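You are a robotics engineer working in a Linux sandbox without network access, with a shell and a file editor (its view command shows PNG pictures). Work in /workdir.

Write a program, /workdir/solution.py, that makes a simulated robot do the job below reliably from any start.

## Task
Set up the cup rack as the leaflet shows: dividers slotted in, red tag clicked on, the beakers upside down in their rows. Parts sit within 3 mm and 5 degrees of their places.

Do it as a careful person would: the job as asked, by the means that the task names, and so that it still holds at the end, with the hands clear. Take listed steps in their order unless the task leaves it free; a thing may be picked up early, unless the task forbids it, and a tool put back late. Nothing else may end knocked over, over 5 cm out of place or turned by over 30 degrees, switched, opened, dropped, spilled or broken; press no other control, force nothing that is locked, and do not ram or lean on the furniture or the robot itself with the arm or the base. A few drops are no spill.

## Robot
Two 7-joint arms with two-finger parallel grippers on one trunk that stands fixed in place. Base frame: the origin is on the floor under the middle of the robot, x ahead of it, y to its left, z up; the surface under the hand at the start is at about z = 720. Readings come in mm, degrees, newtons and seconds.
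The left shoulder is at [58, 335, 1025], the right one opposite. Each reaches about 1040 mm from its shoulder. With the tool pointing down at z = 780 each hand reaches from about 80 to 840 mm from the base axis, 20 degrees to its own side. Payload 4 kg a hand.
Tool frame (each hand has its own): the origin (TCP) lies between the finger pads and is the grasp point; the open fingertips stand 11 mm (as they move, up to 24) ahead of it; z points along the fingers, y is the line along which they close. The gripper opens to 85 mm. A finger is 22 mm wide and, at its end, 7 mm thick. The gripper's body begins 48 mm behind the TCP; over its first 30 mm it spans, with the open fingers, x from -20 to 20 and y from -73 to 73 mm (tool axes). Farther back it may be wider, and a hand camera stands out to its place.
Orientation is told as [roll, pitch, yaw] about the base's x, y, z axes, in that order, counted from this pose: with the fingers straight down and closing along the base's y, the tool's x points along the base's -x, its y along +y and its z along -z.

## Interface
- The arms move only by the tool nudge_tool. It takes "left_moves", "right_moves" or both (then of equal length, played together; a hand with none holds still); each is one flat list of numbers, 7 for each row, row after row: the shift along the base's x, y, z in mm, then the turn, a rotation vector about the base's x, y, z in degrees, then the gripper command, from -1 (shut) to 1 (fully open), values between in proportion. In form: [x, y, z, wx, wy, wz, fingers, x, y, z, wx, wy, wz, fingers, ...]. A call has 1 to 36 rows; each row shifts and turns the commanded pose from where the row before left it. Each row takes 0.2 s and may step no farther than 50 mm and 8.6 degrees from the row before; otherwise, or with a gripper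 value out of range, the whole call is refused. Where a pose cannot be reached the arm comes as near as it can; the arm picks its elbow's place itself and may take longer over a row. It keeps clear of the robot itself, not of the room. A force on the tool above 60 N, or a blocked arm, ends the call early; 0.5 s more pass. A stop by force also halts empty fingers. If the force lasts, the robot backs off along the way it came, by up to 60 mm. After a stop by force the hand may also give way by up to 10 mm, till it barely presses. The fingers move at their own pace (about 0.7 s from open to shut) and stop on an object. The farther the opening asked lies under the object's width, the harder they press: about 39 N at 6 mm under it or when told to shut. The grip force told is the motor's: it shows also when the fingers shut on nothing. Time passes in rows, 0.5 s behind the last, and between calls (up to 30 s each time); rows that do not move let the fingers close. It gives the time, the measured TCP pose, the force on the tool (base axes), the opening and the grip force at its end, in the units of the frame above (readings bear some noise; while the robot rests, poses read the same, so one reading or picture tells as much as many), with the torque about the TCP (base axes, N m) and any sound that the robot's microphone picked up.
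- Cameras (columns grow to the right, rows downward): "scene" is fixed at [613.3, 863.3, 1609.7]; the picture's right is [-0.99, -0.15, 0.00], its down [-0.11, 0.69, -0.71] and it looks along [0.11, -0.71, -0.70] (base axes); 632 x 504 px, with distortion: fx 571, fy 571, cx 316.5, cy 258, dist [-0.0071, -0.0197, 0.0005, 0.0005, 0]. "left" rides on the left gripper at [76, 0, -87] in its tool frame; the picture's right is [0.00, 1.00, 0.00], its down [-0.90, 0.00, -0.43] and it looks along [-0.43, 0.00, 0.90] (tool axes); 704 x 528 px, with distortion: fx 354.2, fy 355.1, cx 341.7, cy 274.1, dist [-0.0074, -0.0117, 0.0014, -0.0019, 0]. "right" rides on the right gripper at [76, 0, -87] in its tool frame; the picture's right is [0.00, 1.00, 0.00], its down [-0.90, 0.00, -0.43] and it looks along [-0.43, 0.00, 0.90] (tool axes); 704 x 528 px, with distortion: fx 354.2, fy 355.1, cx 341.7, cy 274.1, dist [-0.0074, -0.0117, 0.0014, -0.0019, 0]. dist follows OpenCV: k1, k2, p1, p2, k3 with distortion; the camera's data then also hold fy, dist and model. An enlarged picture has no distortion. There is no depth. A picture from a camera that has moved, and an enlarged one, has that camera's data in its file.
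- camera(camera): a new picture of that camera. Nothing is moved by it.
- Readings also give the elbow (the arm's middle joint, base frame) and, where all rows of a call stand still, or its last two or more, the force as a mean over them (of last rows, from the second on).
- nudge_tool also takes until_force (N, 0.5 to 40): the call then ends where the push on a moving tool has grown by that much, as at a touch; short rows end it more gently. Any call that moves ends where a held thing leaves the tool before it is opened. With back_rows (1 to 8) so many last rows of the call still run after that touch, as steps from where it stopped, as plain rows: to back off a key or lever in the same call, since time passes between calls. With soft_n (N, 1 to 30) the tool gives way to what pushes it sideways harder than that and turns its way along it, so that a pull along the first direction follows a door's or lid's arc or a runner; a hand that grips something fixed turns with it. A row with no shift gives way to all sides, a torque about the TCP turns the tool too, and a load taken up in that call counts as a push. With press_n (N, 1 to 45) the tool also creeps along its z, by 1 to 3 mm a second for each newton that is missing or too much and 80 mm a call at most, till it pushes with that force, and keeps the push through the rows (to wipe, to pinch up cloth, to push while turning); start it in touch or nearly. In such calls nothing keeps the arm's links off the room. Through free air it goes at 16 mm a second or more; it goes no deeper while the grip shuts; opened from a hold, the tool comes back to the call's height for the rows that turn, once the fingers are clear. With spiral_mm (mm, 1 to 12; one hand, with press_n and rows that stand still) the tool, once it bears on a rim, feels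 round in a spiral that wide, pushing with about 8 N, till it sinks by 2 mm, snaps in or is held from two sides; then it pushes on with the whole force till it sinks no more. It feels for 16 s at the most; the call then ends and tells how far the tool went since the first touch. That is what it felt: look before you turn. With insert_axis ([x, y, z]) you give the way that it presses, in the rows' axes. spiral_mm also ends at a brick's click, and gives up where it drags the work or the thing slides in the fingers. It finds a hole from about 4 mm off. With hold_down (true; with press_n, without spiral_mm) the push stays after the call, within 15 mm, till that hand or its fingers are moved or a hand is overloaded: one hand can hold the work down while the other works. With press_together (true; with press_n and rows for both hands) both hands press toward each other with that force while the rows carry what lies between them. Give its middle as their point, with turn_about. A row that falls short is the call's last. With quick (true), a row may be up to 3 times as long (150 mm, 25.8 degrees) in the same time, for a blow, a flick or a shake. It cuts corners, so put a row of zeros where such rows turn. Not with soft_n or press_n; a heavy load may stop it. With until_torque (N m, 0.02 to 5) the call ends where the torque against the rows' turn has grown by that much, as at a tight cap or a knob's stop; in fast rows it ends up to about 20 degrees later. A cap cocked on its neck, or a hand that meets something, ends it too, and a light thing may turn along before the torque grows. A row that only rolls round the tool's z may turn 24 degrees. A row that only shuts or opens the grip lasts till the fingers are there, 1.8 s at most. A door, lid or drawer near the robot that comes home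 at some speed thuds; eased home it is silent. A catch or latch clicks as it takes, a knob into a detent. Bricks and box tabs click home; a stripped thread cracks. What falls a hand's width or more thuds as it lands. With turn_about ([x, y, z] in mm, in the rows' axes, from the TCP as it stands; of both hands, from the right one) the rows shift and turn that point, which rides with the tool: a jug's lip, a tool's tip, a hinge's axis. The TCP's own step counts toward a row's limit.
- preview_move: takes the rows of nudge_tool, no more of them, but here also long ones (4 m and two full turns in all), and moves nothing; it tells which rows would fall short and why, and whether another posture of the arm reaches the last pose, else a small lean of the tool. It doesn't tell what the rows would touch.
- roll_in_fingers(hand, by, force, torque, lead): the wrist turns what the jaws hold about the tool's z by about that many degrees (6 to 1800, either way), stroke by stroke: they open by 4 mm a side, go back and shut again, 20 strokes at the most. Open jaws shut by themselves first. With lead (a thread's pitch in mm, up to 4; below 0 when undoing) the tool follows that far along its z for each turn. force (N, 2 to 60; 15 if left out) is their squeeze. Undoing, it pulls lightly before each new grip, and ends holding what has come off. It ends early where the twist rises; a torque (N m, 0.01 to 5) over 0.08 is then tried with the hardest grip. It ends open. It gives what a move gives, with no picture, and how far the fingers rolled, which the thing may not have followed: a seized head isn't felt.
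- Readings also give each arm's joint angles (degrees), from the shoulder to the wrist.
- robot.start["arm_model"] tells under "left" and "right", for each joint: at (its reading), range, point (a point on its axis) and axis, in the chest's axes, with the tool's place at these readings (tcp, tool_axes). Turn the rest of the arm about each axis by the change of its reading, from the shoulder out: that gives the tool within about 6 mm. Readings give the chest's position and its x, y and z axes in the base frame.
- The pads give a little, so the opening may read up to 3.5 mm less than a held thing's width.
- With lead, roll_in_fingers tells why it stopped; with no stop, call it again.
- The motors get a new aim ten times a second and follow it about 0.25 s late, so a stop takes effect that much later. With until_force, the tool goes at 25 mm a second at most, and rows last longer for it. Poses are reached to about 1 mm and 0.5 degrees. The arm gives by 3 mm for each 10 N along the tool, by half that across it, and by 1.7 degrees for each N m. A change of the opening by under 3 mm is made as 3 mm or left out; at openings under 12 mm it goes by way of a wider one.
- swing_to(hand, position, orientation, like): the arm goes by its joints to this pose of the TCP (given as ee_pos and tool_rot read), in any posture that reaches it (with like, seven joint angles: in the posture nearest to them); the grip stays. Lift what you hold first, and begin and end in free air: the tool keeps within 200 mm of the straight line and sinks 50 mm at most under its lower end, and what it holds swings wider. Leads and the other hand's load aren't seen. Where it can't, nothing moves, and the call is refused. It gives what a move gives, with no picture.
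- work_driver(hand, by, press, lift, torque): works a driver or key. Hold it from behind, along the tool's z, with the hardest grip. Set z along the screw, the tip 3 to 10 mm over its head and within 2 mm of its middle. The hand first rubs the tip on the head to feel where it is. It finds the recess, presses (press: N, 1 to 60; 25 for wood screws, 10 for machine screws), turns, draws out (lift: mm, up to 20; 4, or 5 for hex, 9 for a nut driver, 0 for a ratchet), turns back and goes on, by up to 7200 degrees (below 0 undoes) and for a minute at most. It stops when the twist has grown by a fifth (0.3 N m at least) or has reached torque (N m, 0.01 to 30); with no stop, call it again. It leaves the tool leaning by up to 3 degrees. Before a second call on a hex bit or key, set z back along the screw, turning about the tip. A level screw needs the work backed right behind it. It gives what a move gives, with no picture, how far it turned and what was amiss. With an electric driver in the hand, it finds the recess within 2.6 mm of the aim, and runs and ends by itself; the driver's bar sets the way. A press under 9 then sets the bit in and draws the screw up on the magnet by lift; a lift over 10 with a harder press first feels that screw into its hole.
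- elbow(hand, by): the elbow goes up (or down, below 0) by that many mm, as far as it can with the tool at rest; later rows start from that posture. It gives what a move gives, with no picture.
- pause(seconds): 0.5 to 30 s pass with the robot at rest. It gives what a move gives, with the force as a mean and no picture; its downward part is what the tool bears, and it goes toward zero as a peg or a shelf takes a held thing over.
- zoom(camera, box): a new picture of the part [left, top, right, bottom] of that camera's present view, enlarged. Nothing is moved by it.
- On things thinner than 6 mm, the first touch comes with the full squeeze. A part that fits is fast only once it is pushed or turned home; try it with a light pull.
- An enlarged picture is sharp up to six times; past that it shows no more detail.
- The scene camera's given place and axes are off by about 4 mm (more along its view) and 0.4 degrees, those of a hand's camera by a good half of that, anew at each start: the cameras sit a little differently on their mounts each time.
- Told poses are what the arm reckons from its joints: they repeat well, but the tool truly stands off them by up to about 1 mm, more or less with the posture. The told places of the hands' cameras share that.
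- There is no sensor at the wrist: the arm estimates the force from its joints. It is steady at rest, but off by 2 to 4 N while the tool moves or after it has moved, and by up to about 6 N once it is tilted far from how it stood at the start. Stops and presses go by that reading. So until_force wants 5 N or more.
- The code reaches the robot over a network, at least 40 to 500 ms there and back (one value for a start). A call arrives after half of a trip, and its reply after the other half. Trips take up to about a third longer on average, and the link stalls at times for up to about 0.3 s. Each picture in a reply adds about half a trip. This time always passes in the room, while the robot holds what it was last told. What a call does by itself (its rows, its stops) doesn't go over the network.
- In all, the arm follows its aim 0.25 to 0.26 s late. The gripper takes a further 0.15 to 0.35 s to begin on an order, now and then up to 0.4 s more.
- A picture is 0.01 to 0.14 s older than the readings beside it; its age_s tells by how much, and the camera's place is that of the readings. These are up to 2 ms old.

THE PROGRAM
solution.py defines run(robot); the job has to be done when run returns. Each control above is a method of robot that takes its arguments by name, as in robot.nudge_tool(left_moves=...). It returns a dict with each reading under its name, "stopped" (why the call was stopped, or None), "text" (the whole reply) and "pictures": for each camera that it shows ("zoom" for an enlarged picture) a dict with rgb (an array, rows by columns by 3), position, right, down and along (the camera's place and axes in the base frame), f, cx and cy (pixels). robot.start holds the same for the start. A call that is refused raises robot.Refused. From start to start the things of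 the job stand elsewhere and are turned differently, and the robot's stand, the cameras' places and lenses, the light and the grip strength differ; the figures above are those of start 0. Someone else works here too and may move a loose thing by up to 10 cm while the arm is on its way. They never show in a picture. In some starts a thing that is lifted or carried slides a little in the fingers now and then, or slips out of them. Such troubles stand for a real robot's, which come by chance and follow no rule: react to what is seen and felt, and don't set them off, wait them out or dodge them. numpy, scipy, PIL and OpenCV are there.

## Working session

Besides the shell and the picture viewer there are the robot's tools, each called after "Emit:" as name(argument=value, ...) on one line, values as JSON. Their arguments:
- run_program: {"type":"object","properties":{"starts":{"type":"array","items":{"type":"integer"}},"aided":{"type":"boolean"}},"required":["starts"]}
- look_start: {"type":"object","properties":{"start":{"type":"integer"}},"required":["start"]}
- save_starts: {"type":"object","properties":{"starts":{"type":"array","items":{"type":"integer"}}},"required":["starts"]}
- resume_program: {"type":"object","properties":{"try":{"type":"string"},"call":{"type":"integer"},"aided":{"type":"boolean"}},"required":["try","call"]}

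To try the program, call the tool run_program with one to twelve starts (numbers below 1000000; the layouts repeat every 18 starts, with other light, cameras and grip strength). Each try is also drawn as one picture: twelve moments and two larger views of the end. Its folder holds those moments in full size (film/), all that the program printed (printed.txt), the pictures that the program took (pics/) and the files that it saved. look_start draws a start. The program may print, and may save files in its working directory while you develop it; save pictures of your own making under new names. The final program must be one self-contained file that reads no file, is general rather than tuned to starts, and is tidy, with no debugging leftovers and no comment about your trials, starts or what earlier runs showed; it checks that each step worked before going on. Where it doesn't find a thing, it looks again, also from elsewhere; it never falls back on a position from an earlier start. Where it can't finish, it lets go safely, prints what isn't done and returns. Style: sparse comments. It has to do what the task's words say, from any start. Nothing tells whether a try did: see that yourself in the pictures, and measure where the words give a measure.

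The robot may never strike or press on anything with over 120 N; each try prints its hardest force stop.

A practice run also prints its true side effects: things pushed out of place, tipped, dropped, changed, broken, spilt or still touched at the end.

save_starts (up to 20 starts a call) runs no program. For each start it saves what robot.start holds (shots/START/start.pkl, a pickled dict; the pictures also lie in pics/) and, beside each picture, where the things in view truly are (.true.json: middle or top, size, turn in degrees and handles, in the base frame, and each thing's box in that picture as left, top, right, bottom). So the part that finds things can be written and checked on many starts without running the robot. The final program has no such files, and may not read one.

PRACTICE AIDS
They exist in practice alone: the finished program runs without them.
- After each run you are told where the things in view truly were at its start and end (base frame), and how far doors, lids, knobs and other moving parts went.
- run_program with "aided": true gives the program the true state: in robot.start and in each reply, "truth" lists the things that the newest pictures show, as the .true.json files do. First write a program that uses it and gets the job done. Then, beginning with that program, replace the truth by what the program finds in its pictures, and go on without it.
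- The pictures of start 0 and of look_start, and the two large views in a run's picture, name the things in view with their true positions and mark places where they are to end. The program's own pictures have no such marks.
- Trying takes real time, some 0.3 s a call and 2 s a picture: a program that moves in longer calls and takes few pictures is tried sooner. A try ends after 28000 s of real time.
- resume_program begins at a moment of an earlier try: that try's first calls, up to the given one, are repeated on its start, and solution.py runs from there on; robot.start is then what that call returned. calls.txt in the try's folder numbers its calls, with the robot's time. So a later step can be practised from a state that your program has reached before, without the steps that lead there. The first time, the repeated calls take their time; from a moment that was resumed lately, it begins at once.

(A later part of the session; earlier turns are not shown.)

Emit:
run_program(starts=[5], aided=true)

```text
start 5: the program ran to its end; ended at 251 s after 152 calls; force stops 0; side effects: none; picture: runs/012_start5/film.png
truly, at the start (base frame, mm): 
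truly, at the end (base frame, mm): cup rack middle [718.0, -16.0, 747.0], turned -90.0 degrees; long divider middle [692.0, -16.0, 749.0], turned 90.0 degrees; long divider middle [761.0, -16.0, 749.0], turned 90.0 degrees; short divider middle [726.0, 53.0, 749.0], turned 180.0 degrees; short divider middle [727.0, -16.0, 749.0], turned 180.0 degrees; short divider middle [727.0, -86.0, 749.0], turned 180.0 degrees; espresso beaker middle [619.0, -291.0, 763.0], turned -2.0 degrees; espresso beaker middle [621.0, -217.0, 763.0], turned -2.0 degrees; espresso beaker middle [763.0, -369.0, 763.0], turned -2.0 degrees; espresso beaker middle [617.0, -365.0, 763.0], turned -2.0 degrees; espresso beaker middle [838.0, -297.0, 763.0], turned -2.0 degrees; espresso beaker middle [840.0, -220.0, 763.0], turned -2.0 degrees; espresso beaker middle [765.0, -295.0, 763.0], turned -2.0 degrees; espresso beaker middle [767.0, -221.0, 763.0], turned -2.0 degrees; espresso beaker middle [795.0, -50.0, 765.0], turned 29.0 degrees; espresso beaker middle [797.0, 86.0, 765.0], turned 29.0 degrees
Traceback (most recent call last):
  File "solution.py", line 1444, in run
    job.fill(seat)
    ~~~~~~~~^^^^^^
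  File "solution.py", line 1383, in fill
    way = self.take([w for part in self.loose([seat.kind]) for w in transfers(world, self.arms, part, goals)])
  File "solution.py", line 1324, in take
    self.reach(arm, [up, halfway, over], LADEN)
    ~~~~~~~~~~^^^^^^^^^^^^^^^^^^^^^^^^^^^^^^^^^
  File "solution.py", line 952, in reach
    raise Trouble(f"the {arm.side} hand did not arrive ({reply['stopped'] or 'out of reach'})")
<run_path>.Trouble: the right hand did not arrive (stopped in row 5 (right hand): the held thing left the tool; the commanded pose is now the measured one)
```

```bash
cd /workdir && ls dev dev/src runs | head -80 && wc -l dev/src/*.py && cat dev/src/a_geom.py dev/src/b_model.py
```

```text
dev:
a.png
b.png
base.py
build.py
e1.py
e2.py
e3.py
e4.py
lib.py
mont.py
mv.py
rect.py
sim.py
src
t_ik.py
t_pad.py
x_dbg.py
x_div.py
x_survey.py

dev/src:
a_geom.py
b_model.py
c_view.py
d_find.py
e_plan.py
f_body.py
g_survey.py
h_grasp.py
i_job.py

runs:
001_start0
003_start5
004_start8
005_start8
006_start8
007_start8
008_start12
009_start0
009_start13
009_start7
010_start0
010_start1
010_start12
010_start13
010_start15
010_start16
010_start3
010_start4
010_start5
010_start6
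010_start7
011_start10
011_start11
011_start12
011_start14
011_start17
011_start2
011_start4
011_start8
011_start9
012_start5
  122 dev/src/a_geom.py
  220 dev/src/b_model.py
  158 dev/src/c_view.py
  221 dev/src/d_find.py
  175 dev/src/e_plan.py
  121 dev/src/f_body.py
  167 dev/src/g_survey.py
   97 dev/src/h_grasp.py
  116 dev/src/i_job.py
 1397 total
"""Sets up the cup rack as its leaflet shows: dividers, red tag, then the beakers row by row.

Poses are 4x4 matrices in the base frame; lengths are in mm and angles in degrees.
"""
import functools
import itertools
from dataclasses import dataclass, replace

import cv2
import numpy as np
from scipy import ndimage
from scipy.spatial import ConvexHull
from scipy.spatial.transform import Rotation

TABLE = 720.0
SIDES = ("left", "right")
X, Y, Z = np.eye(3)
np.set_printoptions(suppress=True, precision=1, linewidth=250)  #DBG
def log(*a): print(*a, flush=True, file=open('log.txt', 'a'))  #DBG
def keep(body, view): view.n = body.calls; return view  #DBG
def sounds(reply): return " ".join(l for l in reply["text"].splitlines() if "sound" in l.lower() or "heard" in l.lower())  #DBG
def show(p): return f"{p[:3, 3].round(2).tolist()} ypr {Rotation.from_matrix(p[:3, :3]).as_euler('ZYX', degrees=True).round(2).tolist()}"  #DBG


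# ---------------------------------------------------------------- geometry

def frame(place=(0, 0, 0), turn=(0, 0, 0)):
    pose = np.eye(4)
    pose[:3, :3] = cv2.Rodrigues(np.radians(np.asarray(turn, float)))[0]
    pose[:3, 3] = place
    return pose


def apply(pose, points):
    return np.asarray(points, float) @ pose[:3, :3].T + pose[:3, 3]


def local(pose, points):
    return (np.asarray(points, float) - pose[:3, 3]) @ pose[:3, :3]


def inverse(pose):
    return np.linalg.inv(pose)


def raised(pose, height):
    return frame(height * Z) @ pose


def placed_at(pose, place):
    return frame(np.asarray(place) - pose[:3, 3]) @ pose


def unit(v):
    return v / np.maximum(np.linalg.norm(v, axis=-1, keepdims=True), 1e-9)


def heading(v):
    return np.degrees(np.arctan2(v[1], v[0]))


def step_between(a, b):
    """Shift and rotation vector, in the base axes, that lead from pose a to pose b."""
    turn = Rotation.from_matrix(b[..., :3, :3] @ np.swapaxes(a[..., :3, :3], -1, -2))
    return b[..., :3, 3] - a[..., :3, 3], turn.as_rotvec(degrees=True)


def apart(a, b):
    return tuple(np.linalg.norm(v) for v in step_between(a, b))


def grid(*ranges):
    return np.stack(np.meshgrid(*ranges, indexing="ij"), -1).reshape(-1, len(ranges))


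@dataclass(eq=False)
class Solid:
    """A box, or with a taper the cone inside it."""
    pose: np.ndarray
    half: np.ndarray
    taper: float = 0.0

    def distance(self, points):
        p = local(self.pose, points)
        if self.taper:
            radius = self.half[0] - self.taper * np.clip(p[..., 2] + self.half[2], 0, 2 * self.half[2])
            d = np.stack([np.hypot(p[..., 0], p[..., 1]) - radius, abs(p[..., 2]) - self.half[2]], -1)
        else:
            d = abs(p) - self.half
        return np.linalg.norm(np.maximum(d, 0), axis=-1) + np.minimum(d.max(-1), 0)

    def hides(self, eye, points, margin=0.0):
        start, end = local(self.pose, eye), local(self.pose, points)
        half, way = self.half + margin, end - start + 1e-9
        a, b = (-half - start) / way, (half - start) / way
        enter, leave = np.minimum(a, b).max(-1), np.maximum(a, b).min(-1)
        return (enter < leave) & (enter < 0.995) & (leave > 0)

    def skin(self, spacing):
        p = grid(*[np.linspace(-h, h, int(np.ceil(2 * h / spacing)) + 1) for h in self.half])
        p = p[(abs(p) > self.half - 1e-6).any(1)]
        if self.taper:
            radius = self.half[0] - self.taper * (p[:, 2:] + self.half[2])
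            p[:, :2] *= np.minimum(1, radius / np.maximum(np.hypot(p[:, :1], p[:, 1:2]), 1e-6))
        return apply(self.pose, p)


def block(pose, xs, ys, zs):
    ends = np.array([xs, ys, zs], float)
    return Solid(pose @ frame(ends.mean(1)), abs(ends[:, 1] - ends[:, 0]) / 2)


def clearance(points, solids):
    return np.min([s.distance(points) for s in solids], axis=0)


def hidden(eye, points, solids, margin=0.0):
    mask = np.zeros(len(points), bool)
    for s in solids:
        mask |= s.hides(eye, points, margin)
    return mask


# ---------------------------------------------------------------- the things

# The rack's frame lies under its middle: x along the rows, y from the tag's side to the back.
RACK_HALF, RACK_WALL, RACK_FLOOR, RACK_RIM = np.array([142.5, 108.0]), 6.0, 8.0, 54.0
MESH = (RACK_HALF - RACK_WALL) / [12, 9]
PITCH = 69.0
TONGUE = np.array([100.0, -116.5])
LEDGE_TOP, TONGUE_TOP = 30.0, 45.0
TRAY_HALF, TRAY_FLOOR, TRAY_RIM = np.array([150.0, 115.0]), 6.0, 17.0
RING = (15.5, 18.7)
ROWS = ("brown", "green", "white")
DIVIDERS = ("long", "short")
# A part's frame lies in its middle, with z up as it sits in the rack.
HALF = {"long": (135.5, 1.5, 21), "short": (101, 1.5, 21), "tag": (15, 6, 15), **dict.fromkeys(ROWS, (28, 28, 37))}
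TAPER = 0.085


@dataclass(eq=False)
class Part:
    kind: str
    pose: np.ndarray

    @property
    def half(self):
        return np.array(HALF[self.kind], float)

    @property
    def place(self):
        return self.pose[:3, 3]

    def solid(self, pose=None):
        return Solid(self.pose if pose is None else pose, self.half, TAPER if self.kind in ROWS else 0.0)


@dataclass(eq=False)
class Seat:
    """Where a part belongs, in the rack's frame."""
    name: str
    kind: str
    pose: np.ndarray
    filled: bool = False


def seats():
    level = RACK_FLOOR + 21
    for name, row in (("back", 0.5), ("front", -0.5)):
        yield Seat(f"{name} long divider", "long", frame((0, row * PITCH, level)))
    for name, column in (("right", 1), ("middle", 0), ("left", -1)):
        yield Seat(f"{name} short divider", "short", frame((column * PITCH, 0, level), 90 * Z))
    yield Seat("red tag", "tag", frame((*TONGUE, LEDGE_TOP + 15)))
    for row, colour in enumerate(ROWS):
        for column in range(4):
            place = ((column - 1.5) * PITCH, (1 - row) * PITCH, RACK_FLOOR + 37)
            yield Seat(f"{colour} beaker {column + 1}", colour, frame(place))


def rim_solids(pose, half, wall, height):
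    (a, b), (c, d) = half, half - wall
    spans = [((-a, a), (k * d, k * b)) for k in (-1, 1)] + [((k * c, k * a), (-b, b)) for k in (-1, 1)]
    return [block(pose, xs, ys, (0, height)) for xs, ys in spans]


def rack_solids(pose):
    x, y = TONGUE
    return rim_solids(pose, RACK_HALF, RACK_WALL, RACK_RIM) + [
        block(pose, (x - 18, x + 18), (y - 8.5, y + 8.5), (LEDGE_TOP - 8, LEDGE_TOP)),
        block(pose, (x - 11, x + 11), (y - 2, y + 2), (LEDGE_TOP, TONGUE_TOP)),
        block(pose, (-RACK_HALF[0], RACK_HALF[0]), (-RACK_HALF[1], RACK_HALF[1]), (0, RACK_FLOOR))]


def tray_solids(pose):
    return rim_solids(pose, TRAY_HALF + 1, 10.0, TRAY_RIM) + [Solid(raised(pose, 3), np.r_[TRAY_HALF, 3])]


# ---------------------------------------------------------------- the robot's shape and kinematics

CAMERA = np.array([76.0, 0.0, -87.0])
CAMERA_LEAN = 25.5
WRIST = 309.5
FULL_OPENING = 85.0
TOOL_DOWN = np.diag([-1.0, 1.0, -1.0])


def tool_pose(place, towards, tilt):
    """The tool with its camera on the side `towards` and its fingers leaning that way by `tilt`."""
    return frame(place, towards * Z) @ frame(turn=-tilt * Y) @ frame(turn=180 * X)


def fingertip(opening):
    return float(np.interp(opening, [25, 40, 55, 70, 85], [24.5, 23, 20.5, 16.5, 11]))


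def jaw_solids(pose, opening):
    w, tip = opening / 2, fingertip(opening)
    solids = [block(pose, (-20, 20), (-40, 40), (-92, -48))]
    for k in (-1, 1):
        solids += [block(pose, (-11, 11), (k * w, k * (w + 7)), (tip - 38, tip)),
                   block(pose, (-11, 11), (k * (w + 7), k * (w + 13)), (tip - 40, tip - 6)),
                   block(pose, (-15, 15), (k * w, k * (w + 32)), (tip - 60, tip - 42)),
                   block(pose, (-19, 19), (k * w / 2, k * (64 + w / 4)), (-92, tip - 60))]
    return solids


def hand_solids(pose, opening):
    return jaw_solids(pose, opening) + [
        block(pose, (-38, 38), (-38, 38), (-200, -92)), block(pose, (-55, -28), (-18, 18), (-123, -82)),
        block(pose, (64, 102), (-20, 20), (-118, -82)), block(pose, (38, 83), (-50, 50), (-178, -130))]


HAND_BEADS = np.array([[0, 0, 0, 26], [0, 40, -55, 36], [0, -40, -55, 36], [0, 0, -120, 52], [82, 0, -100, 27],
                       [58, 25, -155, 33], [58, -25, -155, 33], [0, 0, -185, 42], [0, 0, -245, 44]], float)
UPPER_ARM, FOREARM = np.array([0.35, 0.6, 0.8, 1.0]), np.array([0.25, 0.5, 0.75, 1.0])
BEAD_RADII = np.r_[np.full(4, 50.0), np.full(4, 47.0), HAND_BEADS[:, 3]]
TRUNK = [block(np.eye(4), (-150, 90), (-70, 70), (0, 1700)), block(np.eye(4), (-150, 150), (-450, 450), (0, 760))]


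class Arm:
    """One arm's kinematics, for many postures at once, and its latest readings."""

    def __init__(self, side, start):
        model, chest = start["arm_model"][side], np.array(start["chest position"], float)
        self.side = side
        self.zero, self.limits = np.array(model["at"], float), np.array(model["range"], float)
        self.pivots, self.axes = np.array(model["point"]) + chest, unit(np.array(model["axis"], float))
        self.tool = frame(np.array(model["tcp"]) + chest)
        self.tool[:3, :3] = Rotation.from_matrix(np.array(model["tool_axes"]).T).as_matrix()
        self.shoulder = self.pivots[1]
        self.lens, self.camera_error, self.camera_errors = None, np.zeros(3), []
        self.hanging = 0.0
        self.read(start)
        self.aim, self.opening = self.pose, self.width

    def read(self, reply):
        if f"{self.side}_ee_pos" in reply:
            self.pose = frame(reply[f"{self.side}_ee_pos"])
            self.pose[:3, :3] = Rotation.from_euler("xyz", reply[f"{self.side}_tool_rot"], degrees=True).as_matrix() @ TOOL_DOWN
            self.joints = np.array(reply[f"{self.side}_joint angles"], float)
            self.width = reply[f"{self.side}_gripper_width"]
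            self.force = np.array(reply[f"{self.side}_ft_force"], float)

    def chain(self, joints):
        """Tool poses, joint points and joint axes for rows of joint angles."""
        angle = np.radians(joints - self.zero)[..., None, None]
        turn, shift = np.tile(np.eye(3), (len(joints), 1, 1)), np.zeros((len(joints), 3))
        points, axes = [], []
        for i, (pivot, axis) in enumerate(zip(self.pivots, self.axes)):
            points.append(turn @ pivot + shift)
            axes.append(turn @ axis)
            cross = np.cross(np.eye(3), axis)
            turn = turn @ (np.eye(3) + np.sin(angle[:, i]) * cross + (1 - np.cos(angle[:, i])) * cross @ cross)
            shift = points[-1] - turn @ pivot
        pose = np.tile(np.eye(4), (len(joints), 1, 1))
        pose[:, :3, :3], pose[:, :3, 3] = turn @ self.tool[:3, :3], turn @ self.tool[:3, 3] + shift
        return pose, np.stack(points, 1), np.stack(axes, 1)

    def solve(self, joints, goals, rounds):
        """Least joint motion towards the goals, as the arm itself moves; gives the joints and what is left."""
        for _ in range(rounds):
            pose, points, axes = self.chain(joints)
            shift, turn = step_between(pose, goals)
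            miss = np.c_[shift, 300 * np.radians(turn)]
            jacobian = np.concatenate([np.cross(axes, pose[:, None, :3, 3] - points), 300 * axes], 2)
            normal = jacobian.transpose(0, 2, 1) @ jacobian + 100 * np.eye(6)
            move = np.degrees(jacobian @ np.linalg.solve(normal, miss[..., None]))[..., 0]
            joints = joints + move / np.maximum(1, abs(move).max(1, keepdims=True) / 20)
        return joints, np.linalg.norm(miss, axis=1)

    def trace(self, joints, paths):
        """Joint angles along straight runs between the poses of each path, and whether it stays in reach."""
        track, reached = [joints], np.ones(len(joints), bool)
        for k in range(paths.shape[1] - 1):
            shift, turn = step_between(paths[:, k], paths[:, k + 1])
            count = int(max(np.linalg.norm(shift, axis=1).max() / 35, np.linalg.norm(turn, axis=1).max() / 10)) + 1
            for t in np.arange(1, count + 1) / count:
                goals = paths[:, k].copy()
                goals[:, :3, 3] += t * shift
                goals[:, :3, :3] = Rotation.from_rotvec(t * turn, degrees=True).as_matrix() @ goals[:, :3, :3]
                joints, miss = self.solve(joints, goals, 3)
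                reached &= miss < 3
                track.append(joints)
        return np.stack(track, 1), reached

    def postures(self, goals):
        """Several postures for each goal: (goals, postures, joints) and which of them reach it."""
        seeds = np.array([[0, 40, swivel, 70, roll, bend, 0] for swivel in (-60, -25, 0, 25, 60)
                          for roll, bend in ((0, 45), (90, 45), (-90, 45), (0, -30))], float)
        joints, goals = np.tile(seeds, (len(goals), 1)), np.repeat(goals, len(seeds), 0)
        _, points, _ = self.chain(joints)
        wanted = goals[:, :3, 3] - WRIST * goals[:, :3, 2] - self.shoulder
        joints[:, 0] = (heading(wanted.T) - heading((points[:, 5] - self.shoulder).T)) * self.axes[0, 2]
        joints, miss = self.solve(joints, goals, 25)
        return ((joints + 180) % 360 - 180).reshape(-1, len(seeds), 7), miss.reshape(-1, len(seeds)) < 1

    def slack(self, joints):
        """Degrees to the nearest end of a joint's range."""
        return np.minimum(joints - self.limits[:, 0], self.limits[:, 1] - joints).min(-1)

    def beads(self, joints):
        """Middles of the balls that stand for the arm, for rows of joint angles."""
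        pose, points, _ = self.chain(np.atleast_2d(joints))
        shoulder, elbow, wrist = (points[:, None, i] for i in (1, 3, 5))
        hand = HAND_BEADS[:, :3] @ pose[:, :3, :3].transpose(0, 2, 1) + pose[:, None, :3, 3]
        return np.concatenate([shoulder + (elbow - shoulder) * UPPER_ARM[:, None],
                               elbow + (wrist - elbow) * FOREARM[:, None], hand], 1)

    @property
    def now(self):
        return self.beads(self.joints)

    def solids(self):
        links = [Solid(frame(p), np.full(3, 0.9 * r)) for p, r in zip(self.now[0], BEAD_RADII)]
        return hand_solids(self.pose, self.width) + links[:8] + links[-2:]


def bead_gaps(a, b):
    """Gaps between each ball of one track and the nearest ball of another."""
    d = np.linalg.norm(a[:, :, None] - b.reshape(-1, 3), axis=-1) - np.tile(BEAD_RADII, len(b))
    return d.min(-1) - BEAD_RADII
```

```bash
cd /workdir && cat dev/src/c_view.py dev/src/d_find.py
```

```text
# ---------------------------------------------------------------- pictures

class View:
    """A picture with its camera."""

    def __init__(self, picture, shift=0.0, screens=()):
        self.rgb = np.asarray(picture["rgb"], np.float32)[..., :3]
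        self.eye = np.asarray(picture["position"], float) + shift
        u, _, v = np.linalg.svd(np.array([picture[k] for k in ("right", "down", "along")], float).T)
        self.axes = u @ v
        self.focal = np.array([picture["f"], picture.get("fy", picture["f"])], float)
        self.middle = np.array([picture["cx"], picture["cy"]], float)
        self.dist = np.array(picture.get("dist", np.zeros(5)), float)
        self.size = np.array(self.rgb.shape[1::-1])
        self.screens = list(screens)
        self.layers = {}

    def shift(self, by):
        self.eye, self.axes = apply(by, self.eye), by[:3, :3] @ self.axes

    def project(self, points):
        c = (np.asarray(points, float) - self.eye) @ self.axes
        x, y = np.moveaxis(np.clip(c[..., :2] / np.maximum(c[..., 2:], 1.0), -1.6, 1.6), -1, 0)
        k1, k2, p1, p2 = self.dist[:4]
        r = x * x + y * y
        g = 1 + k1 * r + k2 * r * r
        bent = [x * g + 2 * p1 * x * y + p2 * (r + 2 * x * x), y * g + p1 * (r + 2 * y * y) + 2 * p2 * x * y]
        return np.stack(bent, -1) * self.focal + self.middle

    def rays(self, pixels):
        xy = ((np.asarray(pixels, float) - self.middle) / self.focal).reshape(-1, 1, 2)
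        xy = cv2.undistortPoints(xy, np.eye(3), self.dist).reshape(-1, 2)
        return np.c_[xy, np.ones(len(xy))] @ self.axes.T

    def on_level(self, pixels, z):
        rays = self.rays(pixels)
        return self.eye + rays * (z - self.eye[2]) / np.minimum(rays[:, 2:], -0.05)

    def scale(self, points):
        """Pixels per mm at these points."""
        return self.focal[0] / np.maximum((np.asarray(points) - self.eye) @ self.axes[:, 2], 1.0)

    def shows(self, points, screens=(), margin=1.0):
        uv = self.project(points)
        inside = ((uv > 3) & (uv < self.size - 4)).all(-1)
        return inside & ~hidden(self.eye, points, self.screens + list(screens), margin)

    def layer(self, name):
        if name not in self.layers:
            r, g, b = np.moveaxis(cv2.GaussianBlur(self.rgb, (0, 0), 0.7), -1, 0)
            self.layers[name] = LAYERS[name](r, g, b).astype(np.float32)
        return self.layers[name]

    def read(self, name, pixels):
        uv = np.moveaxis(np.asarray(pixels), -1, 0)
        return ndimage.map_coordinates(self.layer(name), uv[::-1], order=1, mode="nearest")

    def flat(self, name, pose, half, step):
        """The layer as it lies in the pose's xy plane: index 0 runs along its x, index 1 along its y."""
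        xs, ys = (np.arange(-h, h + step / 2, step) for h in half)
        points = apply(pose, grid(xs, ys, [0.0])).reshape(len(xs), len(ys), 3)
        uv = self.project(points).astype(np.float32)
        return cv2.remap(self.layer(name), uv[..., 0], uv[..., 1], cv2.INTER_LINEAR), points


LAYERS = {
    "light": lambda r, g, b: (r + g + b) / 3,
    "r": lambda r, g, b: r,
    "b": lambda r, g, b: b,
    "log": lambda r, g, b: 60 * np.log((r + g + b) / 3 + 12),
    "blue": lambda r, g, b: b - r,
    "red": lambda r, g, b: 200 * (r - g) / (r + g + 30),
    "brown ring": lambda r, g, b: g,
    "green ring": lambda r, g, b: r,
    "white ring": lambda r, g, b: 255 * (r - b) / (r + 10),
    "is blue": lambda r, g, b: (b - r > 0.22 * (b + r) + 8) & (b > 1.15 * g),
    "is red": lambda r, g, b: (r - g > 0.13 * (r + g) + 12) & (g - b < 0.21 * (r - b)),
    "is green": lambda r, g, b: (g > 1.2 * r + 5) & (g > 1.15 * b + 5),
}


@dataclass
class Edges:
    """Points of a model with the direction of the edge there and the side where the layer falls off."""
    points: np.ndarray
    along: np.ndarray
    out: np.ndarray
    layer: str
    contrast: float
    weight: float = 1.0

    def only(self, mask):
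        return Edges(self.points[mask], self.along[mask], self.out[mask], self.layer, self.contrast, self.weight)


def edge_lines(lines, spacing, layer, contrast, weight=1.0):
    rows = []
    for a, b, out in lines:
        a, b = np.array(a, float), np.array(b, float)
        n = max(1, round(np.linalg.norm(b - a) / spacing))
        rows += [(a + (b - a) * (i + 0.5) / n, unit(b - a), out) for i in range(n)]
    return Edges(*np.array(rows, float).reshape(-1, 3, 3).transpose(1, 0, 2), layer, contrast, weight)


def snap(view, edges, pose, reach):
    """Image normals of the edges, how far along them the picture's edges lie, and which were found."""
    points = apply(pose, edges.points)
    uv = view.project(points)
    tangent = unit(view.project(points + 0.1 * edges.along @ pose[:3, :3].T) - uv)
    normal = tangent[:, ::-1] * [1, -1]
    normal *= np.sign(((view.project(points + 0.1 * edges.out @ pose[:3, :3].T) - uv) * normal).sum(1))[:, None]
    limit = np.maximum(reach * view.scale(points), 2.0)
    ticks = np.arange(-np.ceil(limit.max()) - 1, np.ceil(limit.max()) + 1.1, 0.5)
    line = uv[:, None] + ticks[:, None] * normal[:, None]
    profile = np.mean([view.read(edges.layer, line + k * tangent[:, None]) for k in (-1.5, 0, 1.5)], axis=0)
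    fall = -ndimage.gaussian_filter1d(profile, 1.6, axis=1, order=1, mode="nearest") * 2
    near = np.abs(ticks) / limit[:, None]
    best = np.argmax(np.where(near <= 1, fall * (1 - 0.4 * near ** 2), -np.inf), axis=1)
    best = np.clip(best, 1, len(ticks) - 2)
    before, peak, after = (fall[np.arange(len(best)), best + k] for k in (-1, 0, 1))
    offset = ticks[best] + 0.5 * np.clip((after - before) / (2 * (2 * peak - before - after) + 1e-6), -1, 1)
    return normal, offset, (peak > edges.contrast) & (peak >= np.maximum(before, after) * 0.97)


def fit(sight, pose, freedom, reaches):
    """Moves a model onto the edges in one or more views.

    sight(pose) lists (view, edges); freedom is the expected error along and about the pose's own axes.
    Gives the new pose and the share of the edge points that bear it out.
    """
    start, prior, share = pose, 1 / np.maximum(np.array(freedom, float), 1e-3), 0.0
    for reach in reaches:
        rows, misses, spreads, weights, total = [], [], [], [], 0
        for view, edges in sight(pose):
            if not len(edges.points):
                continue
            normal, offset, found = snap(view, edges, pose, reach)
            points = apply(pose, edges.points)
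            uv = view.project(points)
            moved = [view.project(apply(pose @ frame(*np.split(0.01 * e, 2)), edges.points)) for e in np.eye(6)]
            rows.append(np.stack([((m - uv) * normal).sum(1) * 100 for m in moved], 1)[found])
            misses.append(offset[found])
            spreads.append(np.maximum(0.3 * reach * view.scale(points), 0.7)[found])
            weights.append(np.full(found.sum(), edges.weight))
            total += len(points)
        if not sum(map(len, misses)):
            return pose, 0.0
        rows, misses, spreads, weights = map(np.concatenate, (rows, misses, spreads, weights))
        drift = np.concatenate(step_between(np.eye(4), inverse(start) @ pose))
        move = np.zeros(6)
        for widen in (3, 2, 1, 1, 1):
            w = weights / spreads ** 2 / (1 + ((misses - rows @ move) / (widen * spreads)) ** 2) ** 2
            move = np.linalg.solve(rows.T * w @ rows + np.diag(prior ** 2), rows.T * w @ misses - prior ** 2 * drift)
        pose = pose @ frame(move[:3], move[3:])
        share = (abs(misses - rows @ move) < 2 * spreads).sum() / total
    return pose, share


# ---------------------------------------------------------------- finding things

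def rectangle(middle, half, z, sign=1):
    (x, y), (a, b) = middle, half
    return ([((x - a, y + k * b, z), (x + a, y + k * b, z), sign * k * Y) for k in (-1, 1)] +
            [((x + k * a, y - b, z), (x + k * a, y + b, z), sign * k * X) for k in (-1, 1)])


def mesh_lines():
    for i, j, k in itertools.product(range(-11, 12), range(-8, 9), (-1, 1)):
        x, y = MESH * [i, j]
        if (i + j) % 2:
            yield (x + 1.5 * k, y, RACK_FLOOR), (x + 1.5 * k, y + MESH[1], RACK_FLOOR), k * X
        else:
            yield (x, y + 1.5 * k, RACK_FLOOR), (x + MESH[0], y + 1.5 * k, RACK_FLOOR), k * Y


RIM_EDGES = edge_lines(rectangle((0, 0), RACK_HALF, RACK_RIM) +
                       rectangle((0, 0), RACK_HALF - RACK_WALL, RACK_RIM, -1), 4, "log", 1.0)
MESH_EDGES = edge_lines(mesh_lines(), 12, "log", 2.0, 0.3)
LEDGE_EDGES = edge_lines(rectangle(TONGUE, (18, 8.5), LEDGE_TOP) + rectangle(TONGUE, (9, 2), TONGUE_TOP), 2, "log", 1.0)


def camera_error(view, tool, width):
    """How far the hand's camera sits from its told place, in the tool's axes, by the grey sides of the pads."""
    lines = []
    for k in (-1, 1):
        inner, outer = k * (width / 2 + 1.4), k * (width / 2 + 6.7)
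        lines += [((11, inner, -22), (11, inner, 4), -k * Y), ((11, outer, -22), (11, outer, -2), k * Y),
                  ((11, inner + k, -26.3), (11, outer - k, -26.3), -Z)]
    edges = edge_lines(lines, 1, "log", 1.5)
    seen, share = fit(lambda _: [(view, edges)], tool, (4, 4, 4, 0, 0, 0), (6, 4, 2, 1, 0.6))
    return -local(tool, seen[:3, 3]) if share > 0.5 else None


def contrast(view, edges, poses):
    """How well the edges stand out at each of the poses."""
    width = max(1.0, 1.5 / view.scale(poses[0][:3, 3]))
    inner, outer = (np.array([view.project(apply(p, edges.points + k * width * edges.out)) for p in poses]) for k in (-1, 1))
    fall = view.read(edges.layer, inner) - view.read(edges.layer, outer)
    return np.tanh(fall / (8 * edges.contrast)).mean(1)


def blobs(view, layer, z):
    """Area in mm2 and outline on the level z of each patch of a colour, the largest first."""
    outlines, _ = cv2.findContours(view.layer(layer).astype(np.uint8), cv2.RETR_EXTERNAL, cv2.CHAIN_APPROX_NONE)
    found = [view.on_level(c[:, 0], z) for c in outlines if cv2.contourArea(c) > 12]
    return sorted(((cv2.contourArea(p[:, :2].astype(np.float32)), p) for p in found), key=lambda b: -b[0])


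def fit_rack(view, pose, screens=(), freedom=(5, 5, 3, 0.3, 0.3, 2), reaches=(4, 2.5, 1.5, 1)):
    def sight(at):
        solids = rack_solids(at)[:-1] + list(screens)
        return [(view, e.only(view.shows(apply(at, e.points + 0.6 * Z), solids, 0))) for e in (RIM_EDGES, MESH_EDGES, LEDGE_EDGES)]
    return fit(sight, pose, freedom, reaches)


def find_rack(view):
    """The rack by the mesh of its floor, then by its rim; None where it is not in the view."""
    below = view.on_level([view.middle], TABLE + RACK_FLOOR)[0]
    image, _ = view.flat("log", frame(below), (300, 300), 1.5)
    spectrum = abs(np.fft.fft2((image - image.mean()) * np.outer(*map(np.hanning, image.shape)), (1024, 1024)))
    yaws = np.arange(0, 90, 0.25)

    def strength(angles):
        ring = np.array([np.cos(np.radians(angles)), np.sin(np.radians(angles))]) * 1024 * 1.5 / MESH.mean()
        return np.max([ndimage.map_coordinates(spectrum, ring * k % 1024, order=1) for k in np.arange(0.97, 1.03, 0.004)], 0)

    yaw = yaws[np.argmax(strength(yaws) * strength(yaws + 90))]
    image, points = view.flat("log", frame(below, yaw * Z), (360, 360), 1.5)
    wave = np.exp(2j * np.pi * np.arange(len(image)) * 1.5 / MESH.mean())
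    image = image - ndimage.gaussian_filter(image, 4)
    mesh = np.minimum(*[abs(ndimage.gaussian_filter(image * w, 5)) for w in (wave[:, None], wave[None])])
    tries = []
    for quarter, size in enumerate((RACK_HALF, RACK_HALF[::-1])):
        cover = ndimage.uniform_filter(np.sqrt(mesh), ((size - RACK_WALL) * 2 / 1.5).astype(int), mode="constant")
        middle = points[np.unravel_index(cover.argmax(), cover.shape)] - RACK_FLOOR * Z
        guess = frame(middle, (yaw + 90 * quarter) * Z)
        if guess[:2, 1] @ middle[:2] < 0:
            guess = guess @ frame(turn=180 * Z)
        poses = [guess @ frame(d) for d in grid(np.arange(-30, 31, 2), np.arange(-30, 31, 2), [0])]
        rim = RIM_EDGES.only(view.shows(apply(guess, RIM_EDGES.points)))
        if len(rim.points) > 200:
            tries.append(fit_rack(view, poses[np.argmax(contrast(view, rim, poses))]))
    pose, share = max(tries, key=lambda t: t[1], default=(None, 0))
    return pose if share > 0.6 else None


def corners(kind):
    half = np.array(HALF[kind], float)
    signs = grid((-1, 1), (-1, 1), (-1, 1))
    if kind in DIVIDERS:
        return np.vstack([signs * (half - 3 * axis) for axis in (X, Z)])
    rounding = np.where(signs[:, 2:] > 0, 0.9, 0.4)
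    return np.vstack([signs * (half - rounding * (1 - axis)) for axis in (X, Y, Z)])


def outline(view, kind, pose):
    """The edges that bound a divider or the tag in this view."""
    points = corners(kind)
    hull = points[ConvexHull(view.project(apply(pose, points))).vertices]
    eye, lines = local(pose, view.eye), []
    for a, b in zip(hull, np.roll(hull, -1, 0)):
        out = unit(np.cross(b - a, a - eye))
        if np.linalg.norm(b - a) > 2.5:
            lines.append((a + 0.6 * unit(b - a), b - 0.6 * unit(b - a), out * np.sign(out @ a)))
    if kind == "tag":
        return edge_lines(lines, 1.0, "red", 2.5)
    ends, sides = ([line for line in lines if (np.linalg.norm(line[1] - line[0]) > 50) == long] for long in (False, True))
    a, b = edge_lines(ends, 0.7, "blue", 3.0), edge_lines(sides, 4.0, "blue", 3.0)
    return Edges(np.r_[a.points, b.points], np.r_[a.along, b.along], np.r_[a.out, b.out], "blue", 3.0)


def ring_edges(colour):
    angle = np.radians(np.arange(0, 360, 7.5))
    out = np.c_[np.cos(angle), np.sin(angle), 0 * angle]
    return Edges(np.r_[out * RING[0], out * RING[1]] + 37 * Z, np.tile(np.cross(Z, out), (2, 1)), np.r_[-out, out], f"{colour} ring", 1.2)


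def fit_part(views, part, freedom, reaches, screens=()):
    def sight(pose):
        seen = [(v, ring_edges(part.kind) if part.kind in ROWS else outline(v, part.kind, pose)) for v in views]
        return [(v, e.only(v.shows(apply(pose, e.points), screens))) for v, e in seen]
    return fit(sight, part.pose, freedom, reaches)


def find_dividers(view, z):
    """Dividers that stand on edge, by their bright top at the level z."""
    below = frame(view.on_level([view.middle], z)[0])
    light, points = view.flat("b", below, (330, 330), 1.0)
    blue = cv2.morphologyEx(view.flat("blue", below, (330, 330), 1.0)[0], cv2.MORPH_TOPHAT, np.ones((41, 41))) > 22
    ridge = cv2.morphologyEx(light, cv2.MORPH_TOPHAT, cv2.getStructuringElement(cv2.MORPH_ELLIPSE, (9, 9)))
    spots = points[blue & (ridge > 0.12 * light) & (ridge > 10)][:, :2]
    angle = np.radians(np.arange(0, 180, 0.5))
    normals, found = np.c_[np.cos(angle), np.sin(angle)], []
    for _ in range(10):
        if len(spots) < 150:
            break
        across = (spots - below[:2, 3]) @ normals.T
        votes = np.array([np.convolve(np.bincount((a + 500).astype(int), minlength=1000), [1, 1, 1], "same") for a in across.T])
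        k, offset = np.unravel_index(votes.argmax(), votes.shape)
        near = abs(across[:, k] + 499.5 - offset)
        line, spots = spots[near < 2.5], spots[near > 5]
        way = np.linalg.svd(line - line.mean(0), full_matrices=False)[2][0]
        along = np.sort((line - line.mean(0)) @ way)
        run = max(np.split(along, np.flatnonzero(np.diff(along) > 15) + 1), key=len)
        for kind in DIVIDERS:
            part = Part(kind, frame((*line.mean(0) + way * (run[0] + run[-1]) / 2, z - 21), heading(way) * Z))
            beyond = apply(part.pose, grid((-part.half[0] - 12, part.half[0] + 12), [0], [21]))
            if abs(np.ptp(run) - 2 * part.half[0] + 3) < 12 and view.shows(beyond).all():
                found.append(part)
    return found


def beaker_colour(view, top):
    angle = np.radians(np.arange(0, 360, 15))
    u, v = np.clip(view.project(top + 12 * np.c_[np.cos(angle), np.sin(angle), 0 * angle]), 0, view.size - 1).astype(int).T
    r, g, b = np.median(view.rgb[v, u], axis=0)
    if g > 1.12 * r and g > 1.1 * b:
        return "green"
    if r > 1.25 * g and g > b:
        return "brown"
    return "white" if min(r, g, b) > max(70, 0.68 * max(r, g, b)) else None


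def find_beakers(view, z):
    """Beakers that stand upside down, by the bare ring of their foot at the level z."""
    below, found = frame(view.on_level([view.middle], z)[0]), []
    for colour in ROWS:
        image, points = view.flat(f"{colour} ring", below, (260, 260), 1.0)

        def around(radius, angle):
            shift = np.float32([[1, 0, radius * np.cos(angle)], [0, 1, radius * np.sin(angle)]])
            return cv2.warpAffine(image, shift, image.shape[::-1])

        steps = [around(17.1, a) - np.maximum(around(13.5, a), around(20.6, a)) for a in np.radians(np.arange(0, 360, 22.5))]
        score = np.sort(steps, axis=0)[4]
        for top in points[(score == ndimage.maximum_filter(score, 25)) & (score > 2.5)]:
            if beaker_colour(view, top) == colour:
                part = Part(colour, frame(top - 37 * Z))
                part.pose, share = fit_part([view], part, (3, 3, 3, 0, 0, 0), (2, 1.5, 1))
                if share > 0.6:
                    found.append(part)
    return found


def find_tags(view):
    """Places of red patches that are about as large as the tag."""
    patches = [b for b in blobs(view, "is red", TABLE + 10) if 300 < b[0] < 3000]
    return [(p.min(0) + p.max(0)) / 2 for _, p in sorted(patches, key=lambda b: abs(np.log(b[0] / 1100)))]



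def find_flat_tag(view, near, level):
    """The tag that lies on the level near a place, with its mouth still unknown."""
    patches = [p for area, p in blobs(view, "is red", level + 6) if 600 < area < 2000]
    if not patches:
        return None
    patch = min(patches, key=lambda p: np.linalg.norm(p.mean(0) - near))
    middle, _, yaw = cv2.minAreaRect(patch[:, :2].astype(np.float32))
    part = Part("tag", frame((*middle, level + 6), yaw * Z) @ frame(turn=90 * X))
    part.pose, share = fit_part([view], part, (3, 0.05, 3, 0, 5, 0), (3, 2, 2))
    log("  flat tag", show(part.pose), share)  #DBG
    return part if share > 0.6 else None


def mouth_signs(view, faces, screens):
    """How much speaks for each of the tag's four turns: the seam on its top and the dark of its mouth."""
    seams, shades = [], []
    for pose in faces:
        eye = local(pose, view.eye)
        top = apply(pose, grid(np.arange(-11, 11.1, 0.25), [6 * np.sign(eye[1])], np.arange(-1, 7.05, 0.1)))
        profile = view.read("light", view.project(top)).reshape(-1, 81).mean(0)
        seams.append(abs(ndimage.gaussian_filter1d(profile, 1.5) - ndimage.gaussian_filter1d(profile, 6))[28:53].max())
        slot, lips = (apply(pose, grid(np.arange(-8, 9), np.sign(eye[1]) * np.array(ys), [-15.1])) for ys in ([0.5, 1.5], [3.6, 4.2]))
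        visible = unit(eye + 15 * Z)[2] < -0.2 and view.shows(slot, screens, 0).mean() > 0.7
        slot, lips = (np.median(view.read("r", view.project(p))) for p in (slot, lips))
        shades.append(max(0.0, 0.8 - slot / lips) * visible)
    log("  seams", np.array(seams), "shades", np.array(shades))  #DBG
    return np.log(np.array(seams) + 0.1) + 6 * np.array(shades)
```

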